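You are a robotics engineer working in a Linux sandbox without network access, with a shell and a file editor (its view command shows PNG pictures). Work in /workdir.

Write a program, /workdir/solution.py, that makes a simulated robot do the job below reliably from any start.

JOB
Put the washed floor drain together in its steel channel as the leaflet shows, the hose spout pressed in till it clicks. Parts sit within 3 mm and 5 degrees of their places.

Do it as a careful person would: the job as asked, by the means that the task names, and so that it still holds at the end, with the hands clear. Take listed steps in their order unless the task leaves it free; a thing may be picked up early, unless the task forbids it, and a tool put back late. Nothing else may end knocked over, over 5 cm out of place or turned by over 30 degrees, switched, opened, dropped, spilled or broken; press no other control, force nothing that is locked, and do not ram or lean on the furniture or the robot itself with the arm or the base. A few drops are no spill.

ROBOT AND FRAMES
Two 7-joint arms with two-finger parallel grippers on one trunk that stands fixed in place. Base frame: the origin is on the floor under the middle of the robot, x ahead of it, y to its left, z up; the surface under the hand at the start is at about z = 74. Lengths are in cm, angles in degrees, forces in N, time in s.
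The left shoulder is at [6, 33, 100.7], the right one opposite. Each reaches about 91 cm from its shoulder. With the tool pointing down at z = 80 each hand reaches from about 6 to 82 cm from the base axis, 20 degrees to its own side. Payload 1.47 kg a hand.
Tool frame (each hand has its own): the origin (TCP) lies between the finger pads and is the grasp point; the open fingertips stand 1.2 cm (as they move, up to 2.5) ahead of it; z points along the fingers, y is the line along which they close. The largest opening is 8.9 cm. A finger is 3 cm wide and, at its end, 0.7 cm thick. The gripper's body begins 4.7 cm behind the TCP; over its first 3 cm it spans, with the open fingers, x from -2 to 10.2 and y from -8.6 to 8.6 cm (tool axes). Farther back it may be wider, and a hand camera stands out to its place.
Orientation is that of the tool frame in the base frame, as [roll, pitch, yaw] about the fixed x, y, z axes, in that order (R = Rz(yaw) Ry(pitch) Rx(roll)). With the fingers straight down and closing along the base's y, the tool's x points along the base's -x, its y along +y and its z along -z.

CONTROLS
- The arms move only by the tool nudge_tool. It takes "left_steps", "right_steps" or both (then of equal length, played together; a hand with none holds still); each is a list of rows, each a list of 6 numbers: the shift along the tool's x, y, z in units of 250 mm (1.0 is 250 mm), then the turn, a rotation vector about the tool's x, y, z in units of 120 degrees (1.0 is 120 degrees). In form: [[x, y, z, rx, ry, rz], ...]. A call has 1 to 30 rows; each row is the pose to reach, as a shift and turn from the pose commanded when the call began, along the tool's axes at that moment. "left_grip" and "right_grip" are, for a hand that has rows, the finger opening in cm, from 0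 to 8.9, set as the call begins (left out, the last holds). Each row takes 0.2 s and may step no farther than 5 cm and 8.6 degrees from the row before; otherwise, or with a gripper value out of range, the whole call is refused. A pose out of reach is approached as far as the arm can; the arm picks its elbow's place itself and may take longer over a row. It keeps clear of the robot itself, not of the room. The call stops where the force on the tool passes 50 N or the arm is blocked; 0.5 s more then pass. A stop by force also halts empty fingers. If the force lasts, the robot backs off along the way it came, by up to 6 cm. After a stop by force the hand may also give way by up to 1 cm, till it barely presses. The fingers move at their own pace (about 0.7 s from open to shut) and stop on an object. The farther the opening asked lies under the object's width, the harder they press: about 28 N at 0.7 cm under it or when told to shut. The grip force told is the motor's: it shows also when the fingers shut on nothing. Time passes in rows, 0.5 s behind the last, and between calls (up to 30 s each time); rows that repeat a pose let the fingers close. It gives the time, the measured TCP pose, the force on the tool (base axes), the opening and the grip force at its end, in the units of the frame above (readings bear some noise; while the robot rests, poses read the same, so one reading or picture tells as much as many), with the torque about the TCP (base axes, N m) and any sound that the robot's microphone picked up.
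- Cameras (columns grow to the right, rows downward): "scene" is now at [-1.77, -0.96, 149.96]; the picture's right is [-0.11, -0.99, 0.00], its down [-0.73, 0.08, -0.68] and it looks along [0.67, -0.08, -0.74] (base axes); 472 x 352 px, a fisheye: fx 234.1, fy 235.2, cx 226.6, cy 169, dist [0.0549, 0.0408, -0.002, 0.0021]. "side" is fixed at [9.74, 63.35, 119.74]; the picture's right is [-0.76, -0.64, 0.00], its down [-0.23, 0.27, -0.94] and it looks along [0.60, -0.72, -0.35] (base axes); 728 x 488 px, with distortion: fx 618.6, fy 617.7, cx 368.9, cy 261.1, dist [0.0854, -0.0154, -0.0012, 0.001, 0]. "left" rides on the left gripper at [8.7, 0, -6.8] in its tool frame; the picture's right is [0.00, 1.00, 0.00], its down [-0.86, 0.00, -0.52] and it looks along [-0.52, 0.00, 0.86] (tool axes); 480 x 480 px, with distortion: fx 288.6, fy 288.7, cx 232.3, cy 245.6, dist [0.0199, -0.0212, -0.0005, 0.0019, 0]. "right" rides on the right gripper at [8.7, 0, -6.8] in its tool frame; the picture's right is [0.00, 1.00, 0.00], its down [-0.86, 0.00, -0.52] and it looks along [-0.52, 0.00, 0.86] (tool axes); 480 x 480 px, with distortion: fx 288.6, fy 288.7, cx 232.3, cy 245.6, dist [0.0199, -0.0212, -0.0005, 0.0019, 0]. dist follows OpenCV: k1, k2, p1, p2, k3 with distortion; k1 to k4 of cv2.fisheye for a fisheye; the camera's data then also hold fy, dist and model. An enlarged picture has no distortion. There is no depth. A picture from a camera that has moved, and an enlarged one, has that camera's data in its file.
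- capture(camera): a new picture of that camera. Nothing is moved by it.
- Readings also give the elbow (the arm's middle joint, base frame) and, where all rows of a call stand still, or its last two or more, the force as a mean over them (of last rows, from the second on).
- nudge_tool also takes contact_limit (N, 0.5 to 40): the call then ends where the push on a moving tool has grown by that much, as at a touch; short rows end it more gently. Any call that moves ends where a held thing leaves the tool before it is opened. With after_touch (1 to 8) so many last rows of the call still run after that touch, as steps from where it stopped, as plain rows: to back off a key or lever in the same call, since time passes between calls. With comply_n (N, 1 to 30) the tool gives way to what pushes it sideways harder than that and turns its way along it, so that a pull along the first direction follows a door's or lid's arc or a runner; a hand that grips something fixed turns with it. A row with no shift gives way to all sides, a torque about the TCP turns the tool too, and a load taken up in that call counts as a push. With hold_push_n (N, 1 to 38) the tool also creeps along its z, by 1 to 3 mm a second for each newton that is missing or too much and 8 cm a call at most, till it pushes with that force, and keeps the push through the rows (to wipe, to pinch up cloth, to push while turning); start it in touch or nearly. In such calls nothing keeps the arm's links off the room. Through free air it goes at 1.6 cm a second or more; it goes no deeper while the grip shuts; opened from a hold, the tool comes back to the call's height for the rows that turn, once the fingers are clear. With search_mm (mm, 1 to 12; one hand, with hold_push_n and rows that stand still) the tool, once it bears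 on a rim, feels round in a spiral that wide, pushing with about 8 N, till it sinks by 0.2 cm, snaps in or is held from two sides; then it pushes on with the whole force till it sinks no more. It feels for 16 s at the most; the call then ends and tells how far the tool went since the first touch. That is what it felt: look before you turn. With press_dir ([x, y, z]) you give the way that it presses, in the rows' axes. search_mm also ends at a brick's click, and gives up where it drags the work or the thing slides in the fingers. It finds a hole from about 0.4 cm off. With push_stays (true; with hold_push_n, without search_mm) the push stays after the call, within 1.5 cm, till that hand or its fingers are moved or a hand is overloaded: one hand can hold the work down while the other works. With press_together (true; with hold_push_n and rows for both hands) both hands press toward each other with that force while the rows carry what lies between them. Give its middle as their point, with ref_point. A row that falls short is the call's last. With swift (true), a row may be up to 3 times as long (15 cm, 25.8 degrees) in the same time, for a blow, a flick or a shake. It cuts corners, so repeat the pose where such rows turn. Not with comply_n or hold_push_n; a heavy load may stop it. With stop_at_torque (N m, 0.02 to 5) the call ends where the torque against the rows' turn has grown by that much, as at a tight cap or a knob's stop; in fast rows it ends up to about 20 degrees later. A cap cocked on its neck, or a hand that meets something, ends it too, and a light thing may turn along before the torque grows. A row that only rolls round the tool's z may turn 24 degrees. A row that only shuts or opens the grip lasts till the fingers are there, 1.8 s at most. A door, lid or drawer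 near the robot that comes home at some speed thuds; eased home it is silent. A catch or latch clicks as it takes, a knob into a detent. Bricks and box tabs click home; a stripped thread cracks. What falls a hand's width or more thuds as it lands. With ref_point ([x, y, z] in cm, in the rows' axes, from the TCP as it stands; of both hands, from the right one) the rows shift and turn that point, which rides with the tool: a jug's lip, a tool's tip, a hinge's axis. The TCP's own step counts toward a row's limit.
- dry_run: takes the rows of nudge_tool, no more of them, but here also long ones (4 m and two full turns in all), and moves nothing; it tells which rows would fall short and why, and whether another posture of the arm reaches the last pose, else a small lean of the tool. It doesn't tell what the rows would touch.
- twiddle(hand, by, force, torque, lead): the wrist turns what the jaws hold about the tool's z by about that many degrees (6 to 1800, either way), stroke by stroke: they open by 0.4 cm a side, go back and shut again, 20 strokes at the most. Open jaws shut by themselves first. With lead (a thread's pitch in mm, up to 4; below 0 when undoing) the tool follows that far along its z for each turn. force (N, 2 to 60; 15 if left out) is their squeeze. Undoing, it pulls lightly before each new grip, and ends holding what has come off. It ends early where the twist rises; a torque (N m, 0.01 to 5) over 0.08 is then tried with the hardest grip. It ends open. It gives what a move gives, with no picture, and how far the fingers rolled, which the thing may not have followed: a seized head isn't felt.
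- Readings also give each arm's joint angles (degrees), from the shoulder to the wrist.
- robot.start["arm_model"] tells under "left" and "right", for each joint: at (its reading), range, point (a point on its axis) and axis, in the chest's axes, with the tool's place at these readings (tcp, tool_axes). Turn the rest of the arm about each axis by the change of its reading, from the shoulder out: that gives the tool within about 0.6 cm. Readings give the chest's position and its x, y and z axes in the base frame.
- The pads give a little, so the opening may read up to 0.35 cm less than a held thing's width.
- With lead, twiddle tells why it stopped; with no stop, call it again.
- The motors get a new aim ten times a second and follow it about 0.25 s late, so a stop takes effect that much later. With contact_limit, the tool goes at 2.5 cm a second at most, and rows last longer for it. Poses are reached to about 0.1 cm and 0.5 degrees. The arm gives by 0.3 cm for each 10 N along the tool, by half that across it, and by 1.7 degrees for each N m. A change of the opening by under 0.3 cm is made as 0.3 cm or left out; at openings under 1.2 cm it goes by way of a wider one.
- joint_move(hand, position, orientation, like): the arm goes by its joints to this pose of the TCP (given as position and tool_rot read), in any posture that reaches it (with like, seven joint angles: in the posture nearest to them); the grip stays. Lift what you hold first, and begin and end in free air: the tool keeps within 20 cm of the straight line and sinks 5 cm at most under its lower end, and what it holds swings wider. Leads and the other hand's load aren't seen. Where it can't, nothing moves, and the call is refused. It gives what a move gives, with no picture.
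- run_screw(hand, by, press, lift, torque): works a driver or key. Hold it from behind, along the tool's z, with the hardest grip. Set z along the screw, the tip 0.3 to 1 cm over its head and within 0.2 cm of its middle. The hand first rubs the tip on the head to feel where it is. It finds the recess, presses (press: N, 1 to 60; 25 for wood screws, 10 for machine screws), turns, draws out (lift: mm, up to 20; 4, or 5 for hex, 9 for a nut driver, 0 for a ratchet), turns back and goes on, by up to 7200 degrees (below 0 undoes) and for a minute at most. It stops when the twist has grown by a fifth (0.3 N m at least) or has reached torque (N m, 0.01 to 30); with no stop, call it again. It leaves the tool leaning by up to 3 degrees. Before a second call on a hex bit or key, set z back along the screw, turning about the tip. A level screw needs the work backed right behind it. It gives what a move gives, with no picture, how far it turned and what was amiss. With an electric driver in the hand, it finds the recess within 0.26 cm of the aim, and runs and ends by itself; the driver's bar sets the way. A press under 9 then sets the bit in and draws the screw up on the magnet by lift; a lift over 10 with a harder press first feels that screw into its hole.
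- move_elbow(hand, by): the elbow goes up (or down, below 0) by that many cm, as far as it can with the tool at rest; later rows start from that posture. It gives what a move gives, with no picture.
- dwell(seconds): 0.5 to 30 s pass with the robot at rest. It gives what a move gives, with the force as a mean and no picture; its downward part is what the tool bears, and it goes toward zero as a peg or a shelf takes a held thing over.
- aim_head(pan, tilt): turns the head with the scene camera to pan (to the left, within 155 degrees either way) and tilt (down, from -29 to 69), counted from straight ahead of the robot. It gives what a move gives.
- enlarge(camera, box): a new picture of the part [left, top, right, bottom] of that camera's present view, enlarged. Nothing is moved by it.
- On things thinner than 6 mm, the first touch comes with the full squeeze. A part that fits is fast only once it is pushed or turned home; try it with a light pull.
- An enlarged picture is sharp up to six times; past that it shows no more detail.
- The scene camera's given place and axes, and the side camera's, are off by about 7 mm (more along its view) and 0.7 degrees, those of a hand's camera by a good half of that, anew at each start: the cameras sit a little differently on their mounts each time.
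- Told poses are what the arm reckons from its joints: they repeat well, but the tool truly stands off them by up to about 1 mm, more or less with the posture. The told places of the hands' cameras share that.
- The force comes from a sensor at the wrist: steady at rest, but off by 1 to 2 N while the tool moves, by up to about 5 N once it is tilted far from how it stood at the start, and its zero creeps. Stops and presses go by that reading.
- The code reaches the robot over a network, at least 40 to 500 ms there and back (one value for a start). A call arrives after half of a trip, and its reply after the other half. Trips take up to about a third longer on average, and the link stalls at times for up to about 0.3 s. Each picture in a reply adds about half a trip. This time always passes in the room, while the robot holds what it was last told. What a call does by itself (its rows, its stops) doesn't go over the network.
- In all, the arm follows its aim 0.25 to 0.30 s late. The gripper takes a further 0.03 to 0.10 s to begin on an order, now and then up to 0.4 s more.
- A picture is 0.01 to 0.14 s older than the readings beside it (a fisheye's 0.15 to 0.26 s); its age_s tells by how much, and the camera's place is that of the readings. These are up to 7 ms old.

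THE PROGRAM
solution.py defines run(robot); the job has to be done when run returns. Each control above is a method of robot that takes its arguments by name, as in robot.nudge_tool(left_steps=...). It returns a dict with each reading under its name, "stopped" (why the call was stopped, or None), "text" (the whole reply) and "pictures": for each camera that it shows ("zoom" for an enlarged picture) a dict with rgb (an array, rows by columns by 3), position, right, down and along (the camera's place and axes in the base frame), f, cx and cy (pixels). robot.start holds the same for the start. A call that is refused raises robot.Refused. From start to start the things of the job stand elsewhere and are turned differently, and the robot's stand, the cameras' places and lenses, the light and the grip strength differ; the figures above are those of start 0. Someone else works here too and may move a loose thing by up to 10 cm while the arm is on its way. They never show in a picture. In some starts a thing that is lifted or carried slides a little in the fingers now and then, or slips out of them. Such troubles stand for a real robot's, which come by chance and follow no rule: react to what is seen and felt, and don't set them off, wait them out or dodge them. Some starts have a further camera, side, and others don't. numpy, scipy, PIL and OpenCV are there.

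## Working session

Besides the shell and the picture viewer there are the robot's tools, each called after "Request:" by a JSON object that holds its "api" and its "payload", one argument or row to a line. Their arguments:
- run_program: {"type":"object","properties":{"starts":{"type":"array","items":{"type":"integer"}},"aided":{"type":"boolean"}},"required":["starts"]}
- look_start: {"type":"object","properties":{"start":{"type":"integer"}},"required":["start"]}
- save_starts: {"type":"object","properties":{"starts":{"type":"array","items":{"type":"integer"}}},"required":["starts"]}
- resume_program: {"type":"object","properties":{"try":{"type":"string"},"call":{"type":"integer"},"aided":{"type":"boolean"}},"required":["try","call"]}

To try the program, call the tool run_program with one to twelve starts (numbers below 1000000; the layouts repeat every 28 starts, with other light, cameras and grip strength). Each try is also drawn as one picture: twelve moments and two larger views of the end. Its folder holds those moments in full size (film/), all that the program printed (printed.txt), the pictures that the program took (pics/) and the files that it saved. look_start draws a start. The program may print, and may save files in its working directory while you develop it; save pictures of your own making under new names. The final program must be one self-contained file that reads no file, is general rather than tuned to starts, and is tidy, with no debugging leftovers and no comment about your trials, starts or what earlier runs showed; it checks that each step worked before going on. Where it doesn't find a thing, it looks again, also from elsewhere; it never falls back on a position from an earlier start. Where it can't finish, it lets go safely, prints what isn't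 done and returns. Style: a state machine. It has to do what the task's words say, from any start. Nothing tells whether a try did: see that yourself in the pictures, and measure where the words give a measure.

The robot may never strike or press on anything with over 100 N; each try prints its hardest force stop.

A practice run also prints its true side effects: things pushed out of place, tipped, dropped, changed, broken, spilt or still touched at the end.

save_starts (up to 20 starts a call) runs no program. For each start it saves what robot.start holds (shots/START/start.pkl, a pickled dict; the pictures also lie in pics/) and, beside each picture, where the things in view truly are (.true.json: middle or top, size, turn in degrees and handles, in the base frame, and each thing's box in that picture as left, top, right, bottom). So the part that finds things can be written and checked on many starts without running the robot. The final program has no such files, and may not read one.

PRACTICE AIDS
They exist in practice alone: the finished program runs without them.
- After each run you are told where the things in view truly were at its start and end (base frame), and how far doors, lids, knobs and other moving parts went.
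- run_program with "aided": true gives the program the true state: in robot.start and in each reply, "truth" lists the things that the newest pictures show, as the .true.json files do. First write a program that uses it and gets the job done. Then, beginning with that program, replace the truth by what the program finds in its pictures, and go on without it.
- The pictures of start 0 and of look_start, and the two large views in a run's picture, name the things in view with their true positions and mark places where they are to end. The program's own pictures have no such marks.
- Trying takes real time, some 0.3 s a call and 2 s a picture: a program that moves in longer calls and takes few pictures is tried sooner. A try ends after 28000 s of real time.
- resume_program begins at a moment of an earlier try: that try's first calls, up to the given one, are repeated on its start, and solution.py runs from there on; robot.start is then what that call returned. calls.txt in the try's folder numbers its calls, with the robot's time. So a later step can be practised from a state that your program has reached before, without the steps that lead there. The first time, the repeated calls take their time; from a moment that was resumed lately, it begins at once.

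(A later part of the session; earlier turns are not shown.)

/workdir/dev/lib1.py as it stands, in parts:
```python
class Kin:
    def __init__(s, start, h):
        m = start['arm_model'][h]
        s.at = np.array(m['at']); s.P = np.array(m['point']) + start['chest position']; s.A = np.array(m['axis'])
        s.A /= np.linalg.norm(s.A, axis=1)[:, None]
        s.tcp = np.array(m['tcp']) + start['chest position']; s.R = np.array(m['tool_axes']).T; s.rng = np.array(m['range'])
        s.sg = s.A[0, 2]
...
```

Request:
{"api": "run_program", "payload": {
  "starts": [0],
  "aided": true
}}

```text
start 0: the program ran to its end; ended at 287 s after 195 calls; force stops 1, the hardest at 62 N; side effects: none; picture: runs/004_start0/film.png
truly, at the start (base frame, cm): drain channel middle [55.0, -0.3, 79.3], turned 141.0 degrees; drain seal middle [75.3, -4.8, 75.2], turned -83.0 degrees; odour trap middle [59.4, 25.2, 76.7], turned -47.0 degrees; dip tube middle [76.5, 21.2, 76.4], turned 9.0 degrees; hair basket middle [66.4, 34.6, 75.4], turned -97.0 degrees; hair comb middle [50.9, -21.4, 75.1], turned -28.0 degrees; hair comb middle [62.9, -26.1, 75.1], turned -4.0 degrees; drain grate middle [89.7, -29.2, 75.0], turned 1.0 degrees; hose spout middle [60.8, -49.0, 75.8], turned 135.0 degrees
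truly, at the end (base frame, cm): drain channel middle [58.5, 4.5, 79.3], turned 141.0 degrees; drain seal middle [75.3, -4.8, 75.2], turned -83.0 degrees; odour trap middle [60.1, 24.9, 76.7], turned -48.0 degrees; dip tube middle [76.5, 21.2, 76.4], turned 9.0 degrees; hair basket middle [66.4, 34.6, 75.4], turned -97.0 degrees; hair comb middle [50.9, -21.4, 75.1], turned -28.0 degrees; hair comb middle [62.9, -26.1, 75.1], turned -4.0 degrees; drain grate middle [89.7, -29.2, 75.0], turned 1.0 degrees; hose spout middle [60.8, -49.0, 75.8], turned 135.0 degrees
0.   0.06] [ -0.  12.   5. 131.  20.  19. 139.] [-0.2, 11.9, 4.6, 131.3, 21.1, 19.2, 138.2]
jm 190.2 None [-0.02 -0.01 -0.02] [ -5.  23.   5. 108.  24.  47. -94.] [-6.4, 23.4, 6.0, 108.0, 23.9, 46.9, -94.2]
jm 194.3 None [-0.04 -0.02  0.06] [  4. -23.   0. 132.   0.  50.  -0.] [3.5, -22.5, 0.2, 132.0, 0.4, 50.5, -0.5]
jm 196.5 None [ 0.03 -0.01 -0.08] [ 3. 49.  0. 74.  0. 23. -0.] [2.7, 48.9, -0.1, 73.5, -0.3, 22.7, 0.2]
jm 200.3 None [-0.02 -0.01 -0.03] [  3.  51.   0. 111.  -0. -47.  -0.] [2.7, 50.6, -0.1, 111.2, 0.0, -46.7, 0.1]
jm 205.7 None [-0.03  0.02 -0.03] [ -3.  53.   3.  60.   8.  49. 152.] [-2.7, 53.6, 2.4, 59.5, 7.8, 49.1, 151.8]
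no ik right [ 89.3 -30.4  89.2]
jm 211.2 None [-0.07 -0.01 -0.01] [  4. -23.   0. 132.   0.  50.  -0.] [3.2, -22.6, 0.5, 132.3, 0.5, 50.3, -0.7]
jm 213.3 None [0.02 0.   0.07] [-16.  10.   0. 144.   0.  -9.  -0.] [-16.5, 10.2, 2.3, 144.0, 9.7, -9.3, -8.3]
jm 216.9 None [-0.02  0.01 -0.07] [-16.  45.  -0. 155.  -0. -85.   0.] [-16.3, 44.7, 0.2, 155.0, 0.2, -84.5, 0.1]
jm 221.8 None [-0.02 -0.    0.04] [-23.  11.   4. 132.  20.  20. 139.] [-19.0, 10.6, 0.2, 131.7, 21.4, 20.4, 138.6]
jm 228.6 None [ 0.02 -0.05 -0.02] [-29.  22.   5. 108.  24.  48. -94.] [-29.0, 22.5, 5.2, 108.1, 23.9, 47.8, -93.8]
jm 232.6 None [-0.04  0.01 -0.01] [  4. -23.   0. 132.   0.  50.  -0.] [4.0, -22.5, 0.0, 132.0, -0.2, 50.5, 0.3]
jm 234.2 None [-0.04  0.07 -0.05] [ 34.  -6.   0. 126.  -0.  29.   0.] [31.6, -5.9, 2.2, 125.4, 0.3, 29.8, 0.0]
jm 238.4 None [-0.03 -0.03  0.04] [  24.   24.    2.   75.   19.   83. -100.] [23.0, 24.4, 3.6, 75.4, 18.6, 83.4, -100.1]
jm 244.5 None [ 0.01  0.01 -0.  ] [ 43.  24.  -2.  75. -19.  83. 100.] [45.3, 24.3, -4.9, 75.8, -18.1, 82.8, 99.7]
jm 248.9 None [-0.02 -0.04  0.06] [ 34. -16.   0. 166.   0. -30.  -0.] [33.0, -15.9, 0.6, 166.2, -0.3, -30.4, 0.3]
jm 253.0 None [-0.03 -0.03  0.03] [-22. -50.   0. 144.   0.  65.  -0.] [-22.3, -49.7, -0.1, 144.3, -0.3, 65.5, 0.4]
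jm 255.9 None [ 0.09  0.06 -0.01] [ 46.  -3.  -0. 115.   0.  68.  46.] [42.2, -3.1, 3.4, 115.0, 0.4, 68.0, 45.5]
jm 257.6 None [-0.04 -0.03 -0.04] [ 46.  -3.  -0. 115.   0.  68.  46.] [42.3, -3.1, 3.5, 114.9, 0.4, 68.0, 45.7]
refused it found no way there; nothing moved
8.9 8.88 0.0
5.8 5.8 0.1
3.5 3.48 0.1
1.4 1.4 0.1
0 0.0 22.2
jm 274.3 None [-0.02  0.01 -0.05] [ 46.  -3.  -0. 115.   0.  68. 136.] [38.8, -3.2, 7.0, 115.1, 0.3, 67.8, 135.6]
refused it found no way there; nothing moved
8.9 8.88 0.0
5.8 5.76 0.1
3.5 3.48 0.3
1.4 1.36 0.0
0 0.0 22.6
```

```bash
cd /workdir; grep -n -v " None " runs/004_start0/printed.txt | cut -c1-260 | head -20; python3 - <<'EOF'
import pickle
L=pickle.load(open('/workdir/runs/004_start0/log.pkl','rb'))
prev={}
for i,e in enumerate(L):
    ch=[]
    for t in e['truth'] or []:
        k=t['name']
        if 'comb' in k: continue
        v=(t['centre'],t['yaw'])
        if k in prev and prev[k]!=v: ch.append((k,v))
        prev[k]=v
    print(i,e['tag'],e['hand'][0],ch if ch else '',end=' | ')
from PIL import Image, ImageDraw
n=len(L); cols=10; S=190
W=Image.new('RGB',(S*cols,S*((n+cols-1)//cols)))
for i,e in enumerate(L):
    im=Image.fromarray(e['pic']['rgb']).resize((S,S),Image.LANCZOS); ImageDraw.Draw(im).text((3,3),str(i),fill=(255,0,255)); W.paste(im,(i%cols*S,i//cols*S))
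W.save('/workdir/pics/s.png')
EOF
```

```text
14:no ik left [39.6 11.  91.6]
21:no ik left [47.5 26.9 81.1]
36:jm 143.4 stopped (left hand): the force on the tool passed its limit at 62 N (the readings are from after the stop); the commanded pose is now the measured one [ 3.12 -1.99  4.39] [ 29.  51.  -0. 116.  -0. -52.   0.] [29.4, 44.7, -0.6, 111.0, 0.1, -35.3, -0
38:no ik left [73.8 -5.7 86.4]
42:no ik right [ 39.9 -24.2  78.8]
54:no ik right [ 89.3 -30.4  89.2]
68:refused it found no way there; nothing moved
69:8.9 8.88 0.0
70:5.8 5.8 0.1
71:3.5 3.48 0.1
72:1.4 1.4 0.1
73:0 0.0 22.2
75:refused it found no way there; nothing moved
76:8.9 8.88 0.0
77:5.8 5.76 0.1
78:3.5 3.48 0.3
79:1.4 1.36 0.0
80:0 0.0 22.6
0 channel l  | 1 channel l  | 2 channel l  | 3 channel l  | 4 channel l  | 5 channel l  | 6 channel l  | 7 channel l  | 8 channel l  | 9 channel l  | 10 channel l  | 11 channel l [('drain channel', ([57.8, 1.0, 79.3], 134.0))] | 12 channel l  | 13 channel l  | 14 channel l  | 15 odour trap l  | 16 odour trap l  | 17 odour trap l  | 18 hair basket l  | 19 hair basket l  | 20 hair basket l [('odour trap', ([59.7, 24.8, 76.7], -48.0))] | 21 hair basket l  | 22 dip tube l  | 23 dip tube l  | 24 dip tube l [('odour trap', ([60.1, 24.9, 76.7], -48.0))] | 25 dip tube l  | 26 drain seal l  | 27 drain seal l [('drain channel', ([55.3, 2.4, 79.3], 135.0))] | 28 drain seal l [('drain channel', ([58.3, 3.9, 79.3], 138.0))] | 29 hair comb[50.9, -21.4] r [('drain channel', ([58.5, 4.5, 79.3], 141.0))] | 30 hair comb[50.9, -21.4] r  | 31 hair comb[50.9, -21.4] r  | 32 hair comb[62.9, -26.1] r  | 33 hair comb[62.9, -26.1] r  | 34 hair comb[62.9, -26.1] r  | 35 hair comb[62.9, -26.1] r  | 36 drain grate r  | 37 drain grate r  | 38 drain grate r  | 39 drain grate r  | 40 drain grate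 r  | 41 drain grate r  | 42 drain grate r  | 43 hose spout r  | 44 hose spout r  | 45 hose spout r  | 46 hose spout r  | 47 channel r  | 48 channel r  | 49 channel r  | 50 channel r  | 51 gripper r  | 52 gripper r  | 53 own l  | 54 gripper r  | 55 own l  | 56 gripper r  | 57 own l  | 58 gripper r  | 59 own l  | 60 gripper r  | 61 own l  | 62 gripper r  | 63 gripper r  | 64 gripper r  | 65 gripper r  | 66 gripper r  | 67 gripper r  | 
```

View /workdir/pics/s.png

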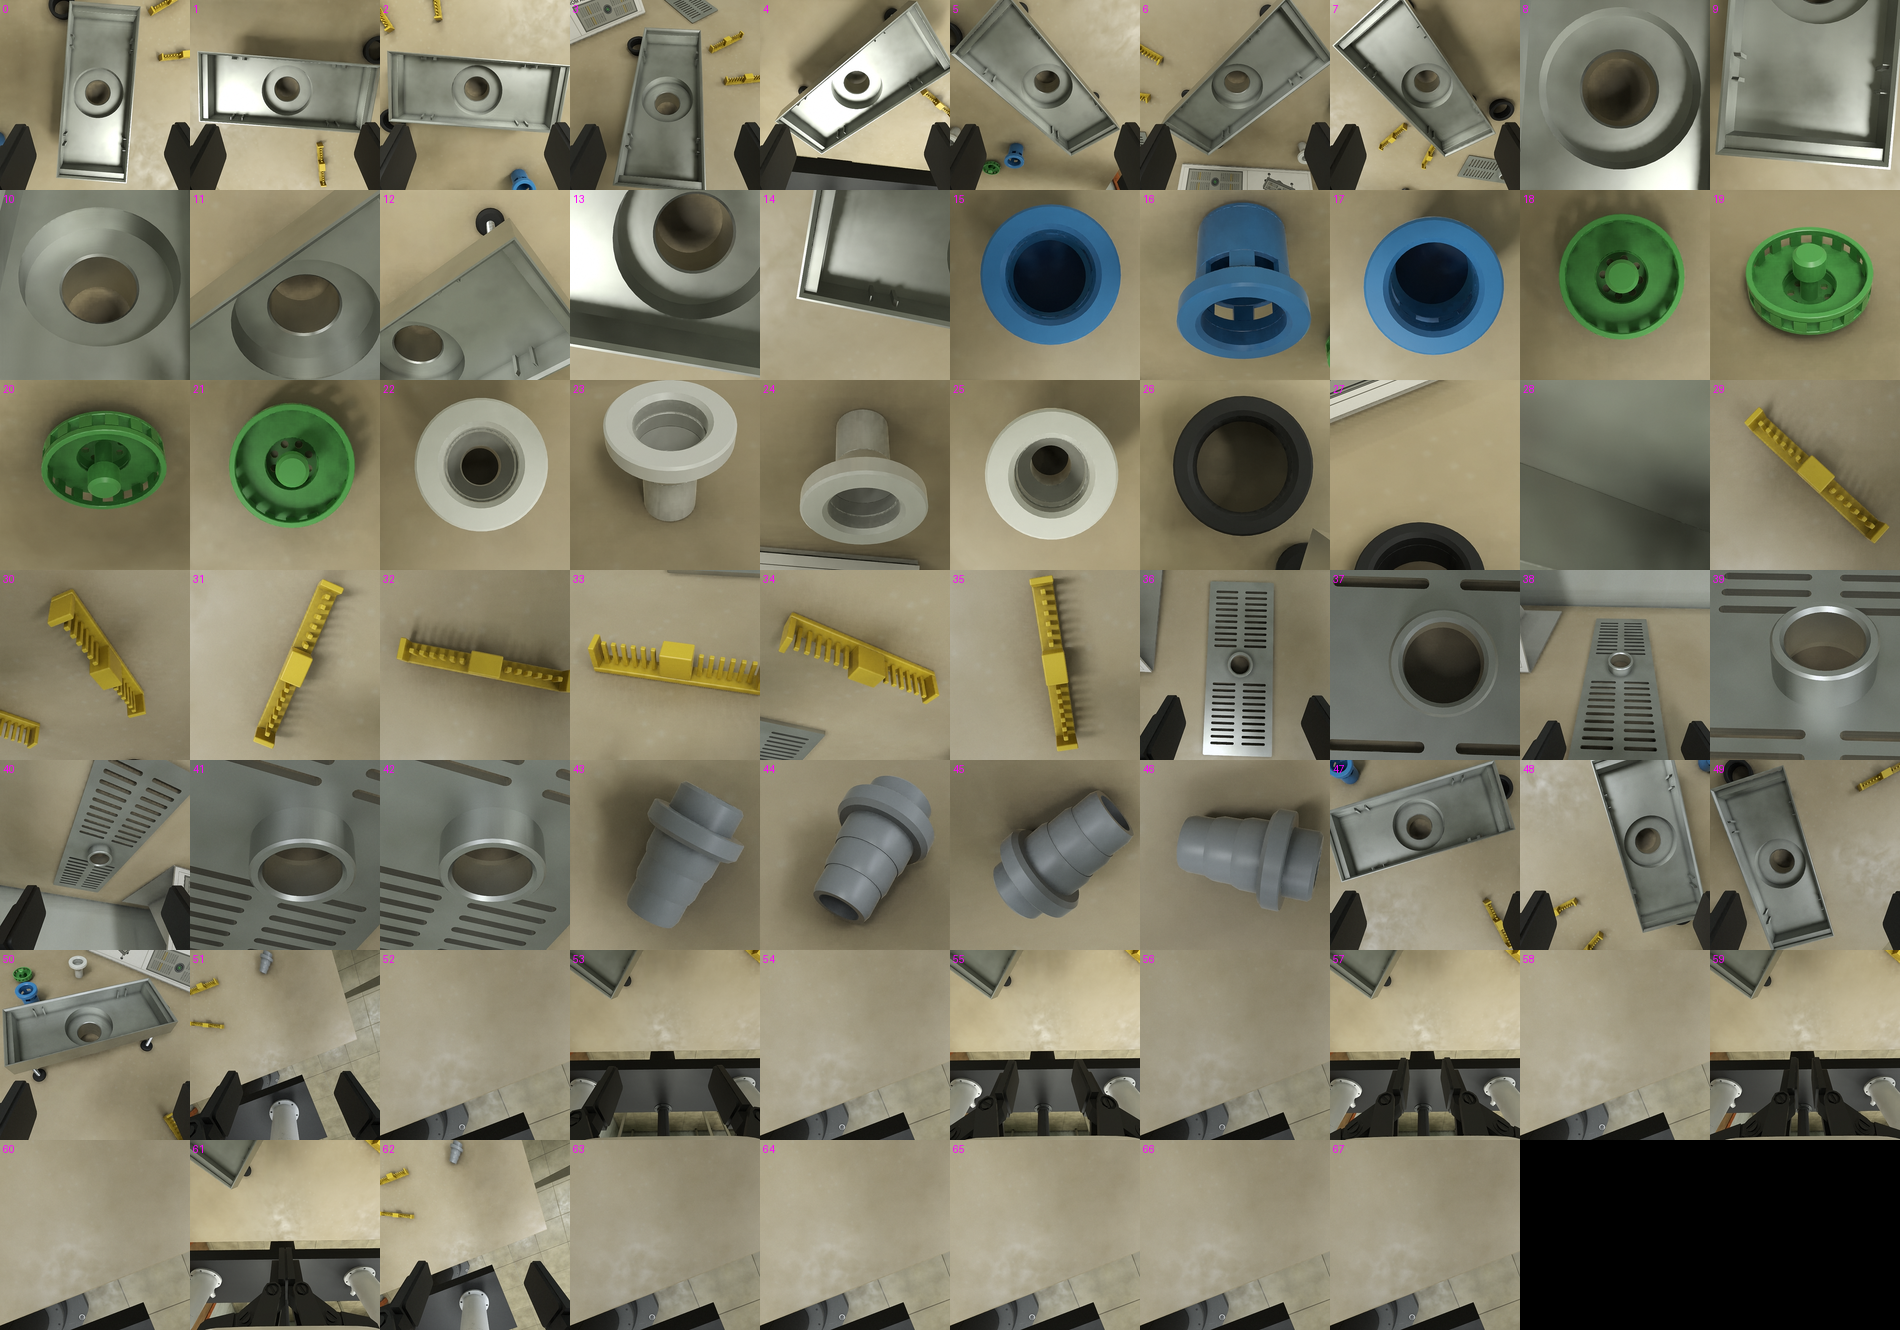

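```bash
cd /workdir
cat > dev/geo0.py <<'EOF'
import numpy as np, cv2, pickle, json, glob
from scipy.spatial.transform import Rotation as Rot
from PIL import Image
def pose(R=np.eye(3), p=(0,0,0)):
    T=np.eye(4); T[:3,:3]=R; T[:3,3]=p; return T
def turn(axis,a): return Rot.from_euler(axis,a,degrees=True).as_matrix()
def inv(T): return pose(T[:3,:3].T,-T[:3,:3].T@T[:3,3])
def put(T,P): return np.asarray(P)@T[:3,:3].T+T[:3,3]
def twist(v): return pose(Rot.from_rotvec(v[3:]).as_matrix(),v[:3])
class Shape:
    def __init__(s,profile=(),blocks=(),lines=(),rings=None,n=48):
        s.n=n
        p=np.array(profile,float).reshape(-1,2)
        s.seg=np.c_[p[:-1],p[1:]] if len(p) else np.zeros((0,4))
        s.rings=p[p[:,0]>0] if rings is None else np.array(rings,float).reshape(-1,2)
        s.blocks=np.array(blocks,float).reshape(-1,7)
        s.lines=np.array(lines,float).reshape(-1,2,3)
        s.counts=np.maximum(2,np.round(np.linalg.norm(s.lines[:,1]-s.lines[:,0],axis=1)/0.4317)).astype(int)
    def outline(s,eye):
        P=[];T=[]
        a=np.arange(s.n)*2*np.pi/s.n
        for r,z in s.rings:
            P.append(np.c_[r*np.cos(a),r*np.sin(a),np.full(s.n,z)]); T.append(np.c_[-np.sin(a),np.cos(a),0*a])
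        rho,phi=np.hypot(eye[0],eye[1]),np.arctan2(eye[1],eye[0])
        u=np.linspace(.1,.9,5)[:,None]
        for r0,z0,r1,z1 in s.seg:
            if z1-z0>0.35:
                c=(r0+(r1-r0)/(z1-z0)*(eye[2]-z0))/max(rho,1e-6)
                for sg in (-1,1):
                    b=phi+sg*np.arccos(np.clip(c,-1,1))
                    A=np.array([r0*np.cos(b),r0*np.sin(b),z0]);B=np.array([r1*np.cos(b),r1*np.sin(b),z1])
                    P.append(A+u*(B-A)); T.append(np.tile((B-A)/np.linalg.norm(B-A)*(abs(c)<1),(5,1)))
        for (A,B),n in zip(s.lines,s.counts):
            u=((np.arange(n)+.5)/n)[:,None]
            P.append(A+u*(B-A)); T.append(np.tile((B-A)/np.linalg.norm(B-A),(n,1)))
        return np.vstack(P),np.vstack(T)
    def cast(s,o,D):
        t=np.full(len(D),np.inf)
        with np.errstate(all='ignore'):
            for r0,z0,r1,z1 in s.seg:
                if abs(z1-z0)<1e-3:
                    h=(z0-o[2])/D[:,2]; r=np.hypot(o[0]+h*D[:,0],o[1]+h*D[:,1])
                    t=np.where((h>0)&(r>=min(r0,r1))&(r<=max(r0,r1))&(h<t),h,t)
                else:
                    k=(r1-r0)/(z1-z0); e=r0+k*(o[2]-z0)
                    a=D[:,0]**2+D[:,1]**2-(k*D[:,2])**2; b=o[0]*D[:,0]+o[1]*D[:,1]-e*k*D[:,2]; c=o[0]**2+o[1]**2-e*e
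                    q=np.sqrt(b*b-a*c)
                    for h in ((-b-q)/a,(-b+q)/a):
                        z=o[2]+h*D[:,2]
                        t=np.where((h>0)&(z>=min(z0,z1))&(z<=max(z0,z1))&(h<t),h,t)
            for b in s.blocks:
                t0=(b[:3]-o)/D; t1=(b[3:6]-o)/D
                h=np.minimum(t0,t1).max(1); ok=(h<np.maximum(t0,t1).min(1))&(h>0)&(h<t)
                if b[6]: ok&=np.hypot(o[0]+h*D[:,0],o[1]+h*D[:,1])>b[6]
                t=np.where(ok,h,t)
        return t
def rect(x,y,z,cx=0,cy=0):
    c=[(cx-x,cy-y,z),(cx+x,cy-y,z),(cx+x,cy+y,z),(cx-x,cy+y,z)]
    return [(c[i],c[(i+1)%4]) for i in range(4)]
def posts(x,y,z0,z1,cx=0,cy=0):
    return [((cx+a*x,cy+b*y,z0),(cx+a*x,cy+b*y,z1)) for a in (-1,1) for b in (-1,1)]
def block(x,y,z0,z1,cx=0,cy=0,bore=0): return (cx-x,cy-y,z0,cx+x,cy+y,z1,bore)
class View:
    def __init__(s,pic):
        s.rgb=pic['rgb']; R=np.array([pic['right'],pic['down'],pic['along']],float).T
        U,_,V=np.linalg.svd(R); s.told=pose(U@V,pic['position']); s.T=s.told
        s.f=pic['f']; s.c=np.array([pic['cx'],pic['cy']])
        g=cv2.GaussianBlur(np.sqrt(s.rgb.astype(np.float32)+4)*16,(0,0),0.9)
        s.gx=cv2.Scharr(g,cv2.CV_32F,1,0)/32; s.gy=cv2.Scharr(g,cv2.CV_32F,0,1)/32
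    def project(s,P,T=None):
        Q=put(inv(s.T if T is None else T),P); return Q[:,:2]/Q[:,2:]*s.f+s.c
    def edges(s,px,n,reach):
        d=np.arange(-reach,reach+1,1.0)
        m=(px[:,None]+d[None,:,None]*n[:,None]).astype(np.float32)
        gx=cv2.remap(s.gx,m[...,0],m[...,1],cv2.INTER_LINEAR); gy=cv2.remap(s.gy,m[...,0],m[...,1],cv2.INTER_LINEAR)
        a=n[:,0,None,None];b=n[:,1,None,None]
        g=np.linalg.norm(gx*a+gy*b,axis=2); t=np.linalg.norm(gy*a-gx*b,axis=2)
        l,c,r=g[:,:-2],g[:,1:-1],g[:,2:]
        peak=(c>l)&(c>=r)&(c>2*t[:,1:-1])
        return d[1:-1]+np.where(peak,.5*(l-r)/np.minimum(l-2*c+r,-1e-6),0),np.where(peak,c*c/(c*c+16),0)
def visible(shape,T,eye,P):
    o=put(inv(T),eye); D=P-o; L=np.linalg.norm(D,axis=1)
    return shape.cast(o,D/L[:,None])>L-0.08
def overlay(v,items,k=2):
    im=cv2.resize(v.rgb,None,fx=k,fy=k,interpolation=cv2.INTER_CUBIC)
    im=(255*(im/255.)**0.75).astype(np.uint8)
    for sh,T in items:
        P,Tn=sh.outline(put(inv(T),v.T[:3,3])); ok=visible(sh,T,v.T[:3,3],P)&(np.abs(Tn).sum(1)>0)
        for x,y in (v.project(put(T,P[ok]))+.5)*k-.5:
            if abs(x)<5000 and abs(y)<5000: cv2.circle(im,(int(x*8),int(y*8)),9,(255,0,0),-1,cv2.LINE_AA,3)
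    return im
def tile(ims,out,cols=3):
    h=max(i.shape[0] for i in ims);w=max(i.shape[1] for i in ims)
    W=np.zeros((h*((len(ims)+cols-1)//cols),w*cols,3),np.uint8)
    for i,im in enumerate(ims): W[i//cols*h:i//cols*h+im.shape[0],i%cols*w:i%cols*w+im.shape[1]]=im
    Image.fromarray(W).save(out)
def loadpic(f):
    p=json.load(open(f[:-4]+'.json')); p['rgb']=np.array(Image.open(f).convert('RGB')); return p
EOF
cat > dev/metro.py <<'EOF'
from geo0 import *
np.set_printoptions(precision=3,suppress=True,linewidth=170)
def solve(build,dims,obs,poses,cams,sigmas,free_dims=None,cam_prior=(0.4,0.008),view_prior=(0.04,0.0008),pose_prior=(0.2,0.2,0.03,0.001,0.001,0.02),dim_prior=0.15):
    """obs: (view, camkey, posekey). joint EM over dims, object poses, hand-eye, per-view jitter"""
    names=list(dims) if free_dims is None else free_dims
    d0=dict(dims); pk=list(poses); ck=list(cams); P0=dict(poses); C0={k:v.copy() for k,v in cams.items()}
    nd=len(names); x=np.zeros(nd+6*(len(pk)+len(ck)+len(obs)))
    pr=np.r_[[dim_prior]*nd,list(pose_prior)*len(pk),([cam_prior[0]]*3+[cam_prior[1]]*3)*len(ck),([view_prior[0]]*3+[view_prior[1]]*3)*len(obs)]
    def state(x):
        d=dict(d0)
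        for i,n in enumerate(names): d[n]=d0[n]+x[i]
        return d
    def proj(x,j,sh):
        v,c,k=obs[j]; ip=nd+6*pk.index(k); ic=nd+6*(len(pk)+ck.index(c)); iv=nd+6*(len(pk)+len(ck)+j)
        T=P0[k]@twist(x[ip:ip+6]); C=v.told@twist(C0[c]+x[ic:ic+6]+x[iv:iv+6])
        P,Tn=sh.outline(put(inv(T),C[:3,3]))
        return v.project(put(T,P),C),P,Tn,T,C,list(range(ip,ip+6))+list(range(ic,ic+6))+list(range(iv,iv+6))
    for sg in sigmas:
        sh=build(state(x)); shs=[]
        for i in range(nd):
            y=x.copy(); y[i]+=1e-4; s2=build(state(y)); s2.counts=sh.counts; shs.append(s2)
        H=np.diag(1/pr**2); g=-x/pr**2; sc=[]
        for j,(v,c,k) in enumerate(obs):
            px,P,Tn,T,C,idx=proj(x,j,sh)
            t=v.project(put(T,P+.01*Tn),C)-px; L=np.linalg.norm(t,axis=1)
            sc_=v.f/np.linalg.norm(C[:3,3]-put(T,P).mean(0))
            ok=(L>0.003*sc_)&visible(sh,T,C[:3,3],P)&(px>4).all(1)&(px<np.array(v.rgb.shape[1::-1])-5).all(1)
            if ok.sum()<5: continue
            n=np.c_[-t[ok,1],t[ok,0]]/L[ok,None]; s=max(0.6,sg*sc_)
            d,w=v.edges(px[ok],n,int(3*s+3)); w=w*np.exp(-d*d/(2*s*s)); m=(w*d).sum(1)/(w.sum(1)+1e-9); a=w.sum(1)/(w.sum(1)+.3)
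            J=np.zeros((ok.sum(),len(x)))
            for i in range(nd): J[:,i]=((proj(x,j,shs[i])[0]-px)[ok]*n).sum(1)/1e-4
            for i in idx:
                y=x.copy(); y[i]+=1e-5; J[:,i]=((proj(y,j,sh)[0]-px)[ok]*n).sum(1)/1e-5
            W=a/(2*s)**2; H+=J.T@(J*W[:,None]); g+=J.T@(W*m); sc.append(a.mean())
        x=x+np.linalg.solve(H,g)
    print('scores',np.array(sc))
    dims.update(state(x))
    for i,k in enumerate(pk): poses[k]=P0[k]@twist(x[nd+6*i:nd+6*i+6])
    for i,k in enumerate(ck): cams[k]=C0[k]+x[nd+6*(len(pk)+i):][:6]
    for j,(v,c,k) in enumerate(obs): v.T=proj(x,j,sh)[4]
    print({k:round(float(dims[k]),3) for k in dims}); print(cams)
    print('jitter',x[nd+6*(len(pk)+len(ck)):].reshape(-1,6).std(0))
    for k in pk: print(k,poses[k][:3,3],Rot.from_matrix(poses[k][:3,:3]).as_euler('xyz',degrees=True))
L4=pickle.load(open('/workdir/runs/004_start0/log.pkl','rb'))
V4=lambda i: View(L4[i]['pic'])
V3=lambda i: View(loadpic('/workdir/runs/003_start0/pics/%03d_zoom.png'%i))
EOF
cat > dev/m1.py <<'EOF'
from metro import *
def channel(d):
    g=type('d',(),d)
    prof=[(g.rh,g.zb),(g.rh,g.zs-g.ch),(g.rh+g.ch,g.zs),(g.rs,g.zs),(g.rs,g.zf)]
    lines=rect(g.X,g.Y,g.H)+rect(g.X,g.Y,g.z0)+posts(g.X,g.Y,g.z0,g.H)
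    blocks=[block(g.X,g.Y,g.z0,g.zf,bore=g.rs)]
    for s in (-1,1):
        blocks+=[block(g.X,.1,g.z0,g.H,cy=s*(g.Y-.1)),block(.1,g.Y,g.z0,g.H,cx=s*(g.X-.1))]
    return Shape(prof,blocks,lines)
d=dict(X=15,Y=6,H=10.7,z0=7.0,zf=7.3,rs=4.8,zs=5.3,rh=2.45,ch=.15,zb=2.0)
vs=[V4(i) for i in range(11)]+[V3(i) for i in (7,9,11,14,16,18)]
poses={'c':pose(turn('z',141),[55,-.3,74])}; cams={'l':np.zeros(6)}
obs=[(v,'l','c') for v in vs]
solve(channel,d,obs,poses,cams,[.4,.4,.3,.3,.2,.2,.15,.15,.1,.1,.07,.05,.05,.03],free_dims=['z0','zf','rs','zs','rh','zb'],dim_prior=.5)
tile([overlay(vs[i],[(channel(d),poses['c'])],1.3) for i in (0,1,3,8,10,14)],'/workdir/pics/s.png')
pickle.dump((d,poses,cams,[v.T for v in vs]),open('m1.pkl','wb'))
EOF
cd dev; time python3 m1.py
```

```text
scores [0.546 0.559 0.51  0.573 0.443 0.506 0.533 0.578 0.627 0.429 0.655 0.603 0.556 0.611 0.551 0.542 0.442]
{'X': 15.0, 'Y': 6.0, 'H': 10.7, 'z0': 6.603, 'zf': 7.477, 'rs': 4.86, 'zs': 5.233, 'rh': 2.487, 'ch': 0.15, 'zb': 0.707}
{'l': array([-0.332,  0.274, -0.273, -0.007,  0.004,  0.011])}
jitter [0.024 0.03  0.032 0.    0.    0.   ]
c [54.945 -0.267 73.975] [  0.259   0.034 140.729]
real	0m5.276s
user	0m8.375s
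sys	0m0.302s
```

View /workdir/pics/s.png

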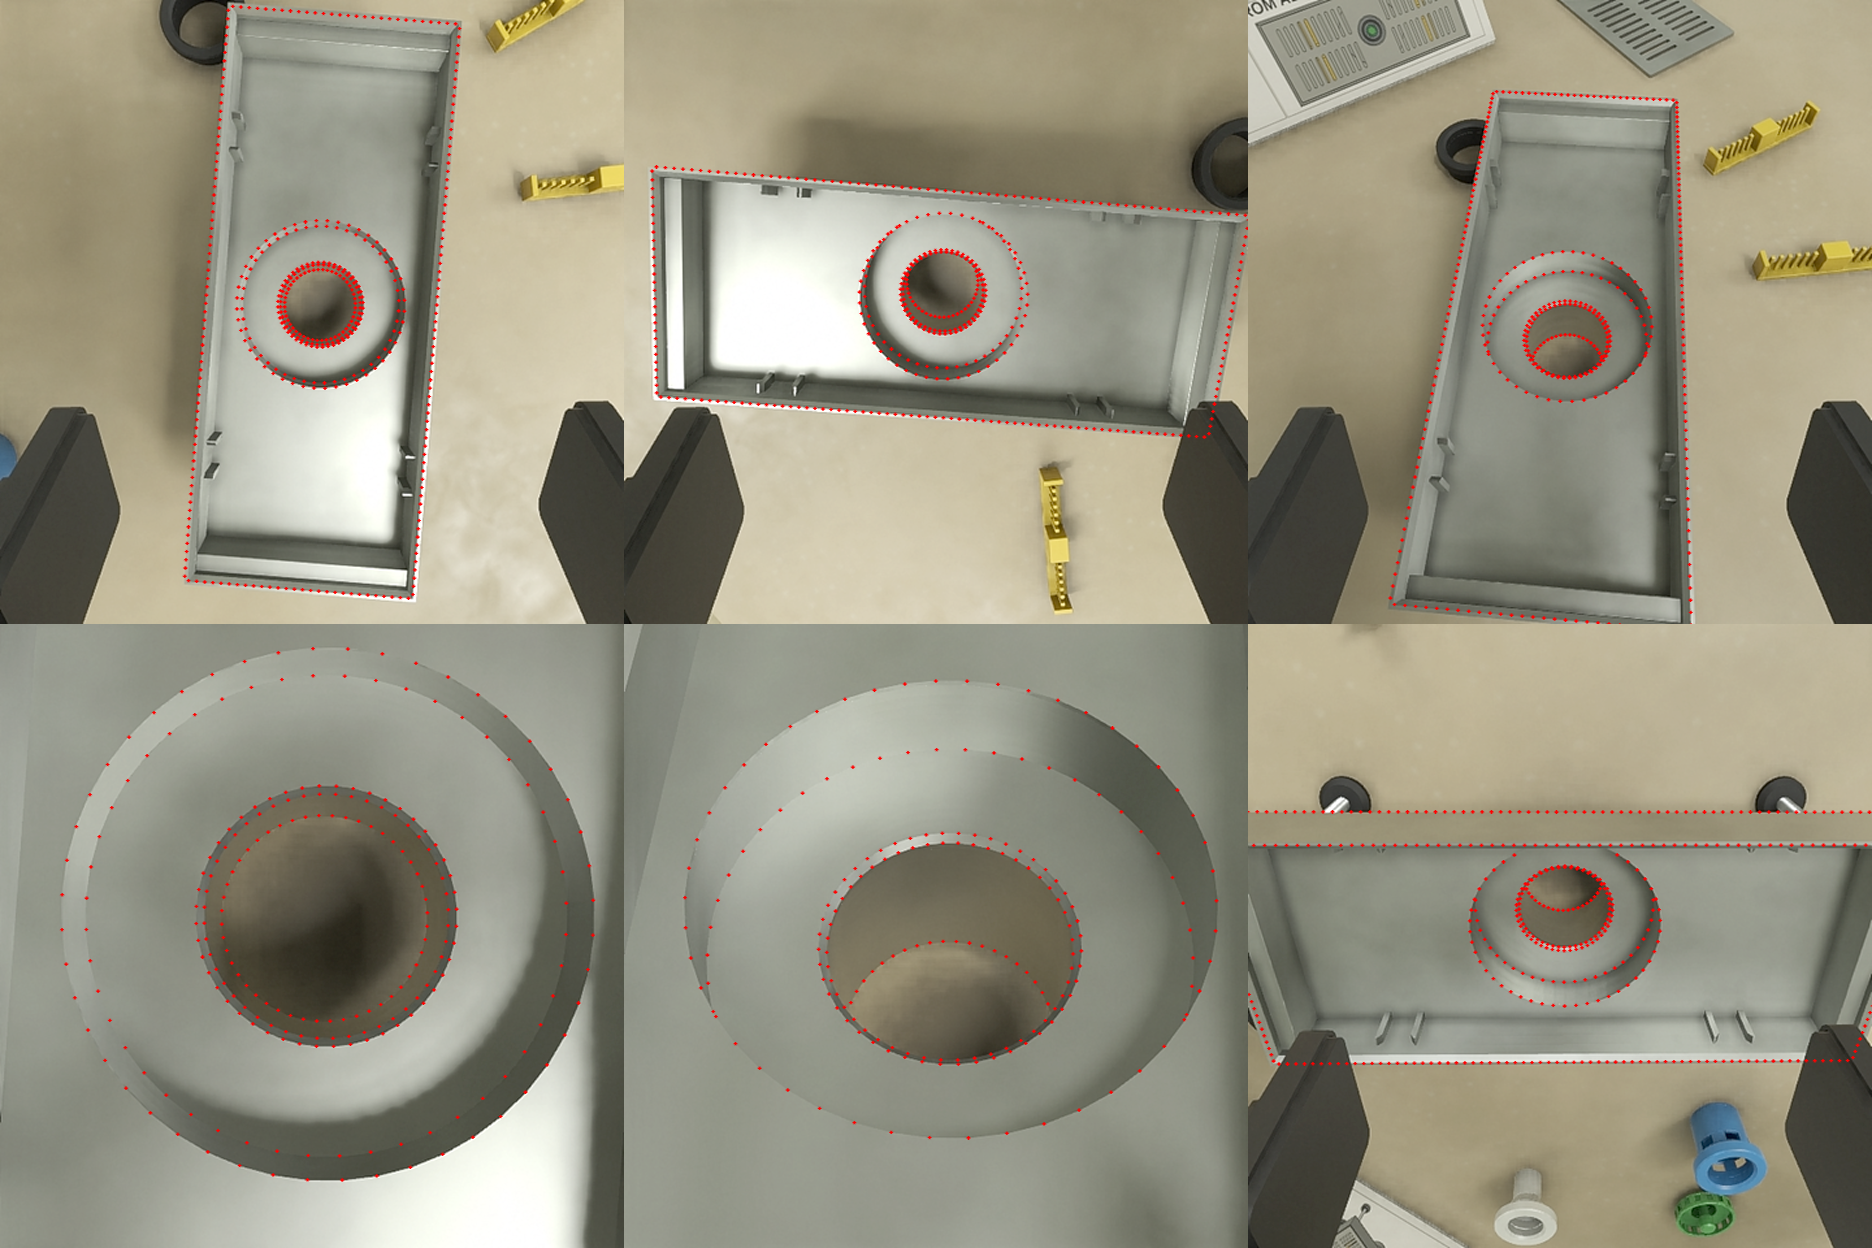

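```bash
cd /workdir/dev; cat > m1b.py <<'EOF'
from metro import *
ims=[]
for i,box in ((16,(300,0,480,180)),(16,(140,300,480,480)),(18,(300,0,480,180)),(18,(140,300,480,480))):
    im=V3(i).rgb[box[1]:box[3],box[0]:box[2]]; ims.append(cv2.resize(im,None,fx=3,fy=3,interpolation=cv2.INTER_CUBIC))
tile([np.hstack(ims[:2]),np.hstack(ims[2:])],'/workdir/pics/s.png',1)
EOF
python3 m1b.py
```

```text
(no output)
```

View /workdir/pics/s.png

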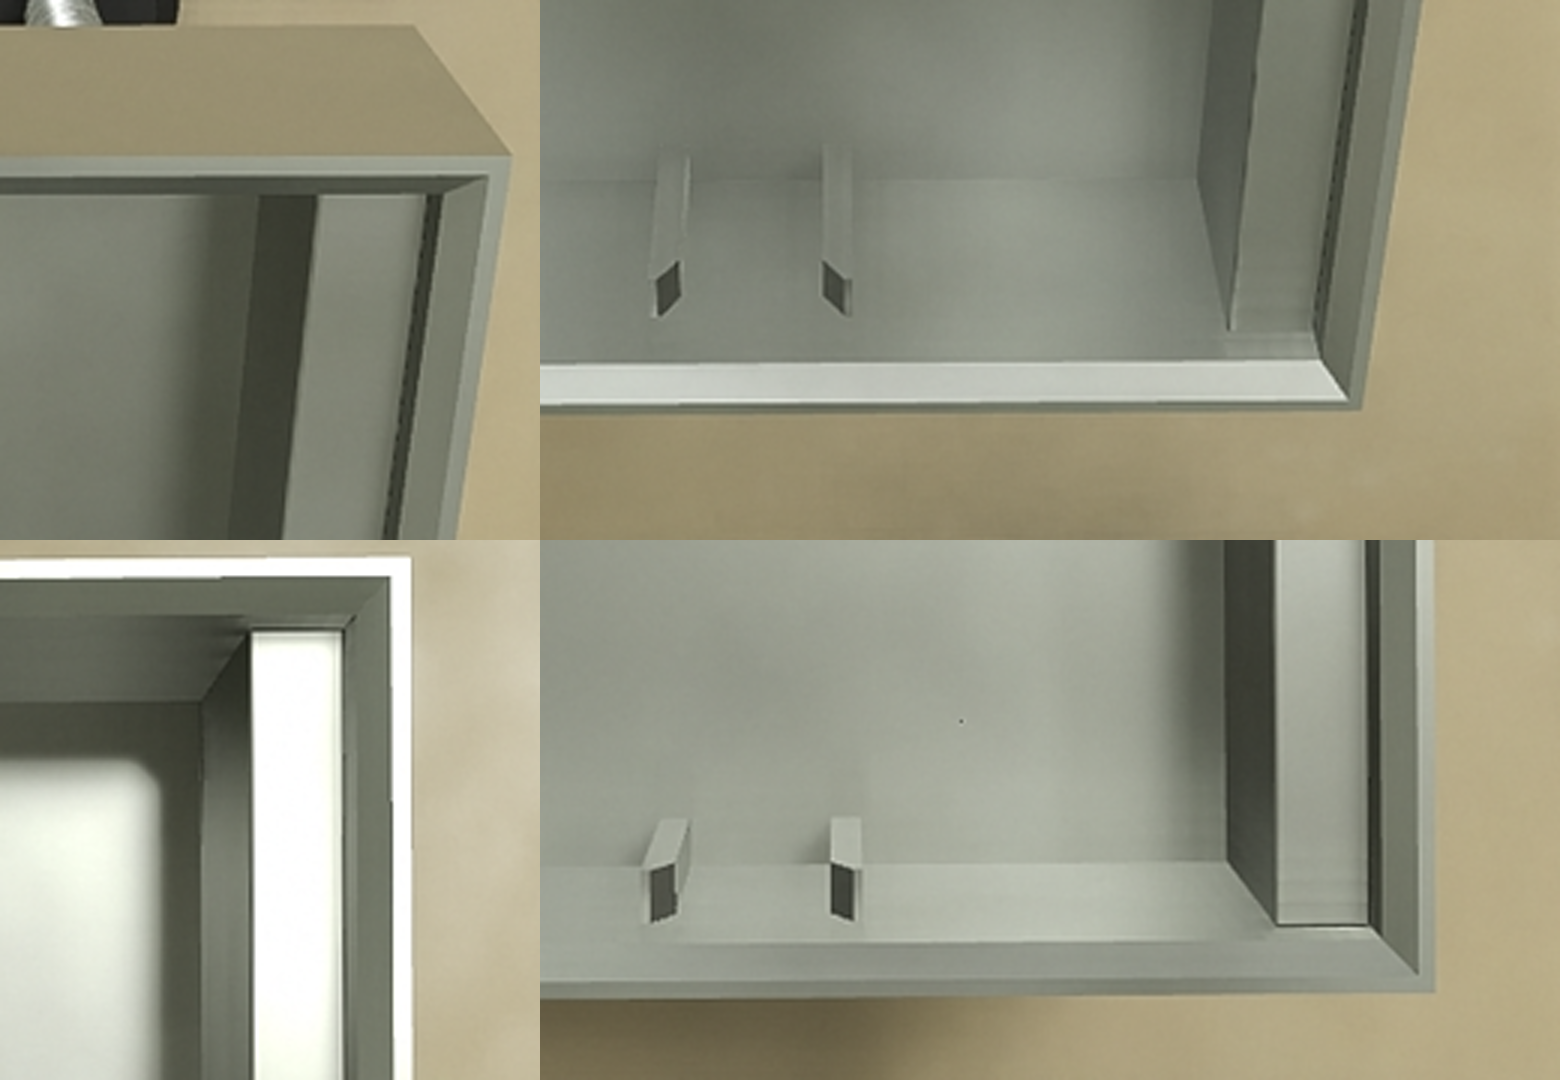

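```bash
cd /workdir/dev; cat > m1.py <<'EOF'
from metro import *
def channel(d):
    g=type('d',(),d)
    prof=[(g.rh,g.zb),(g.rh,g.zs-g.ch),(g.rh+g.ch,g.zs),(g.rs,g.zs),(g.rs,g.zf)]
    xi,yi=g.X-g.w,g.Y-g.w
    lines=rect(g.X,g.Y,g.H)+rect(g.X,g.Y,g.z0)+posts(g.X,g.Y,g.z0,g.H)+rect(g.X-g.t,g.Y-g.t,g.H)+rect(xi,yi,g.zc)+rect(g.xl,yi,g.zf)
    blocks=[block(g.X,g.Y,g.z0,g.zf,bore=g.rs)]
    for s in (-1,1):
        blocks+=[block(g.X,g.t/2,g.z0,g.H,cy=s*(g.Y-g.t/2)),block(g.t/2,g.Y,g.z0,g.H,cx=s*(g.X-g.t/2))]
        blocks+=[block(g.X,g.w/2,g.z0,g.zc,cy=s*(g.Y-g.w/2)),block(g.w/2,g.Y,g.z0,g.zc,cx=s*(g.X-g.w/2)),block((g.X-g.xl)/2,g.Y,g.z0,g.zl,cx=s*(g.X+g.xl)/2)]
        lines+=[((s*g.xl,-yi,g.zl),(s*g.xl,yi,g.zl)),((s*xi,-yi,g.zl),(s*xi,yi,g.zl))]
        for k in (-1,1):
            for m in (-1,1):
                a=s*(g.xc+m*g.gap); b=s*(g.xc+m*(g.gap+g.rw)); c=s*(g.xc+m*(g.gap+g.rw-.05))
                lines+=[((a,k*g.yr,g.zf),(a,k*g.yr,g.zr0)),((b,k*g.yr,g.zf),(b,k*g.yr,g.zr1)),((a,k*g.yr,g.zr0),(a,k*yi,g.zr0)),((c,k*g.yr,g.zr1),(c,k*yi,g.zr1)),((a,k*g.yr,g.zr0),(c,k*g.yr,g.zr1))]
    return Shape(prof,blocks,lines)
if __name__=='__main__':
    d=dict(X=15,Y=6,H=10.7,z0=6.7,zf=7.5,rs=4.86,zs=5.25,rh=2.48,ch=.15,zb=.8,t=.15,w=.42,zc=10.35,xl=13.7,zl=10.0,xc=9.0,gap=.78,rw=.3,yr=5.0,zr0=9.1,zr1=9.5)
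    vs=[V4(i) for i in range(11)]+[V3(i) for i in (7,9,11,14,16,18)]
    _,poses,cams,_=pickle.load(open('m1.pkl','rb')); poses={'c':pose(turn('z',140.8),[55,-.3,74])}
    obs=[(v,'l','c') for v in vs]
    fd=[k for k in d if k not in 'XYH']
    solve(channel,d,obs,poses,cams,[.1,.1,.1,.07,.07,.07,.05,.05,.05,.03,.03,.02,.02],free_dims=fd,dim_prior=.5)
    solve(channel,d,obs,poses,cams,[.05,.05,.03,.03,.02,.02,.02,.02],dim_prior=.5)
    tile([overlay(vs[i],[(channel(d),poses['c'])],1.6) for i in (9,14,15,16)],'/workdir/pics/s.png',2)
    pickle.dump((d,poses,cams,[v.T for v in vs]),open('m1b.pkl','wb'))
EOF
time python3 m1.py
```

```text
scores [0.525 0.539 0.526 0.542 0.479 0.484 0.49  0.531 0.558 0.499 0.635 0.548 0.486 0.539 0.484 0.49  0.464]
{'X': 15.0, 'Y': 6.0, 'H': 10.7, 'z0': 6.74, 'zf': 7.547, 'rs': 4.837, 'zs': 5.333, 'rh': 2.611, 'ch': 0.002, 'zb': 0.461, 't': 0.039, 'w': 0.332, 'zc': 10.433, 'xl': 13.83, 'zl': 10.1, 'xc': 8.875, 'gap': 0.75, 'rw': 0.293, 'yr': 5.142, 'zr0': 9.438, 'zr1': 9.74}
{'l': array([-0.327,  0.274, -0.198, -0.007,  0.004,  0.01 ])}
jitter [0.027 0.032 0.035 0.    0.001 0.001]
c [54.934 -0.273 73.958] [  0.29    0.044 140.837]
scores [0.539 0.527 0.554 0.531 0.566 0.527 0.522 0.497 0.562 0.651 0.634 0.531 0.612 0.618 0.523 0.606 0.641]
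{'X': 14.911, 'Y': 5.91, 'H': 10.613, 'z0': 6.533, 'zf': 7.463, 'rs': 4.809, 'zs': 5.268, 'rh': 2.595, 'ch': 0.002, 'zb': 0.424, 't': 0.001, 'w': 0.276, 'zc': 10.347, 'xl': 13.769, 'zl': 9.933, 'xc': 8.826, 'gap': 0.745, 'rw': 0.286, 'yr': 5.112, 'zr0': 9.362, 'zr1': 9.654}
{'l': array([-0.306,  0.346,  0.05 , -0.004,  0.003,  0.007])}
jitter [0.025 0.019 0.031 0.    0.    0.   ]
c [54.931 -0.275 73.955] [  0.409   0.044 141.044]
real	0m20.777s
user	0m39.588s
sys	0m0.199s
```

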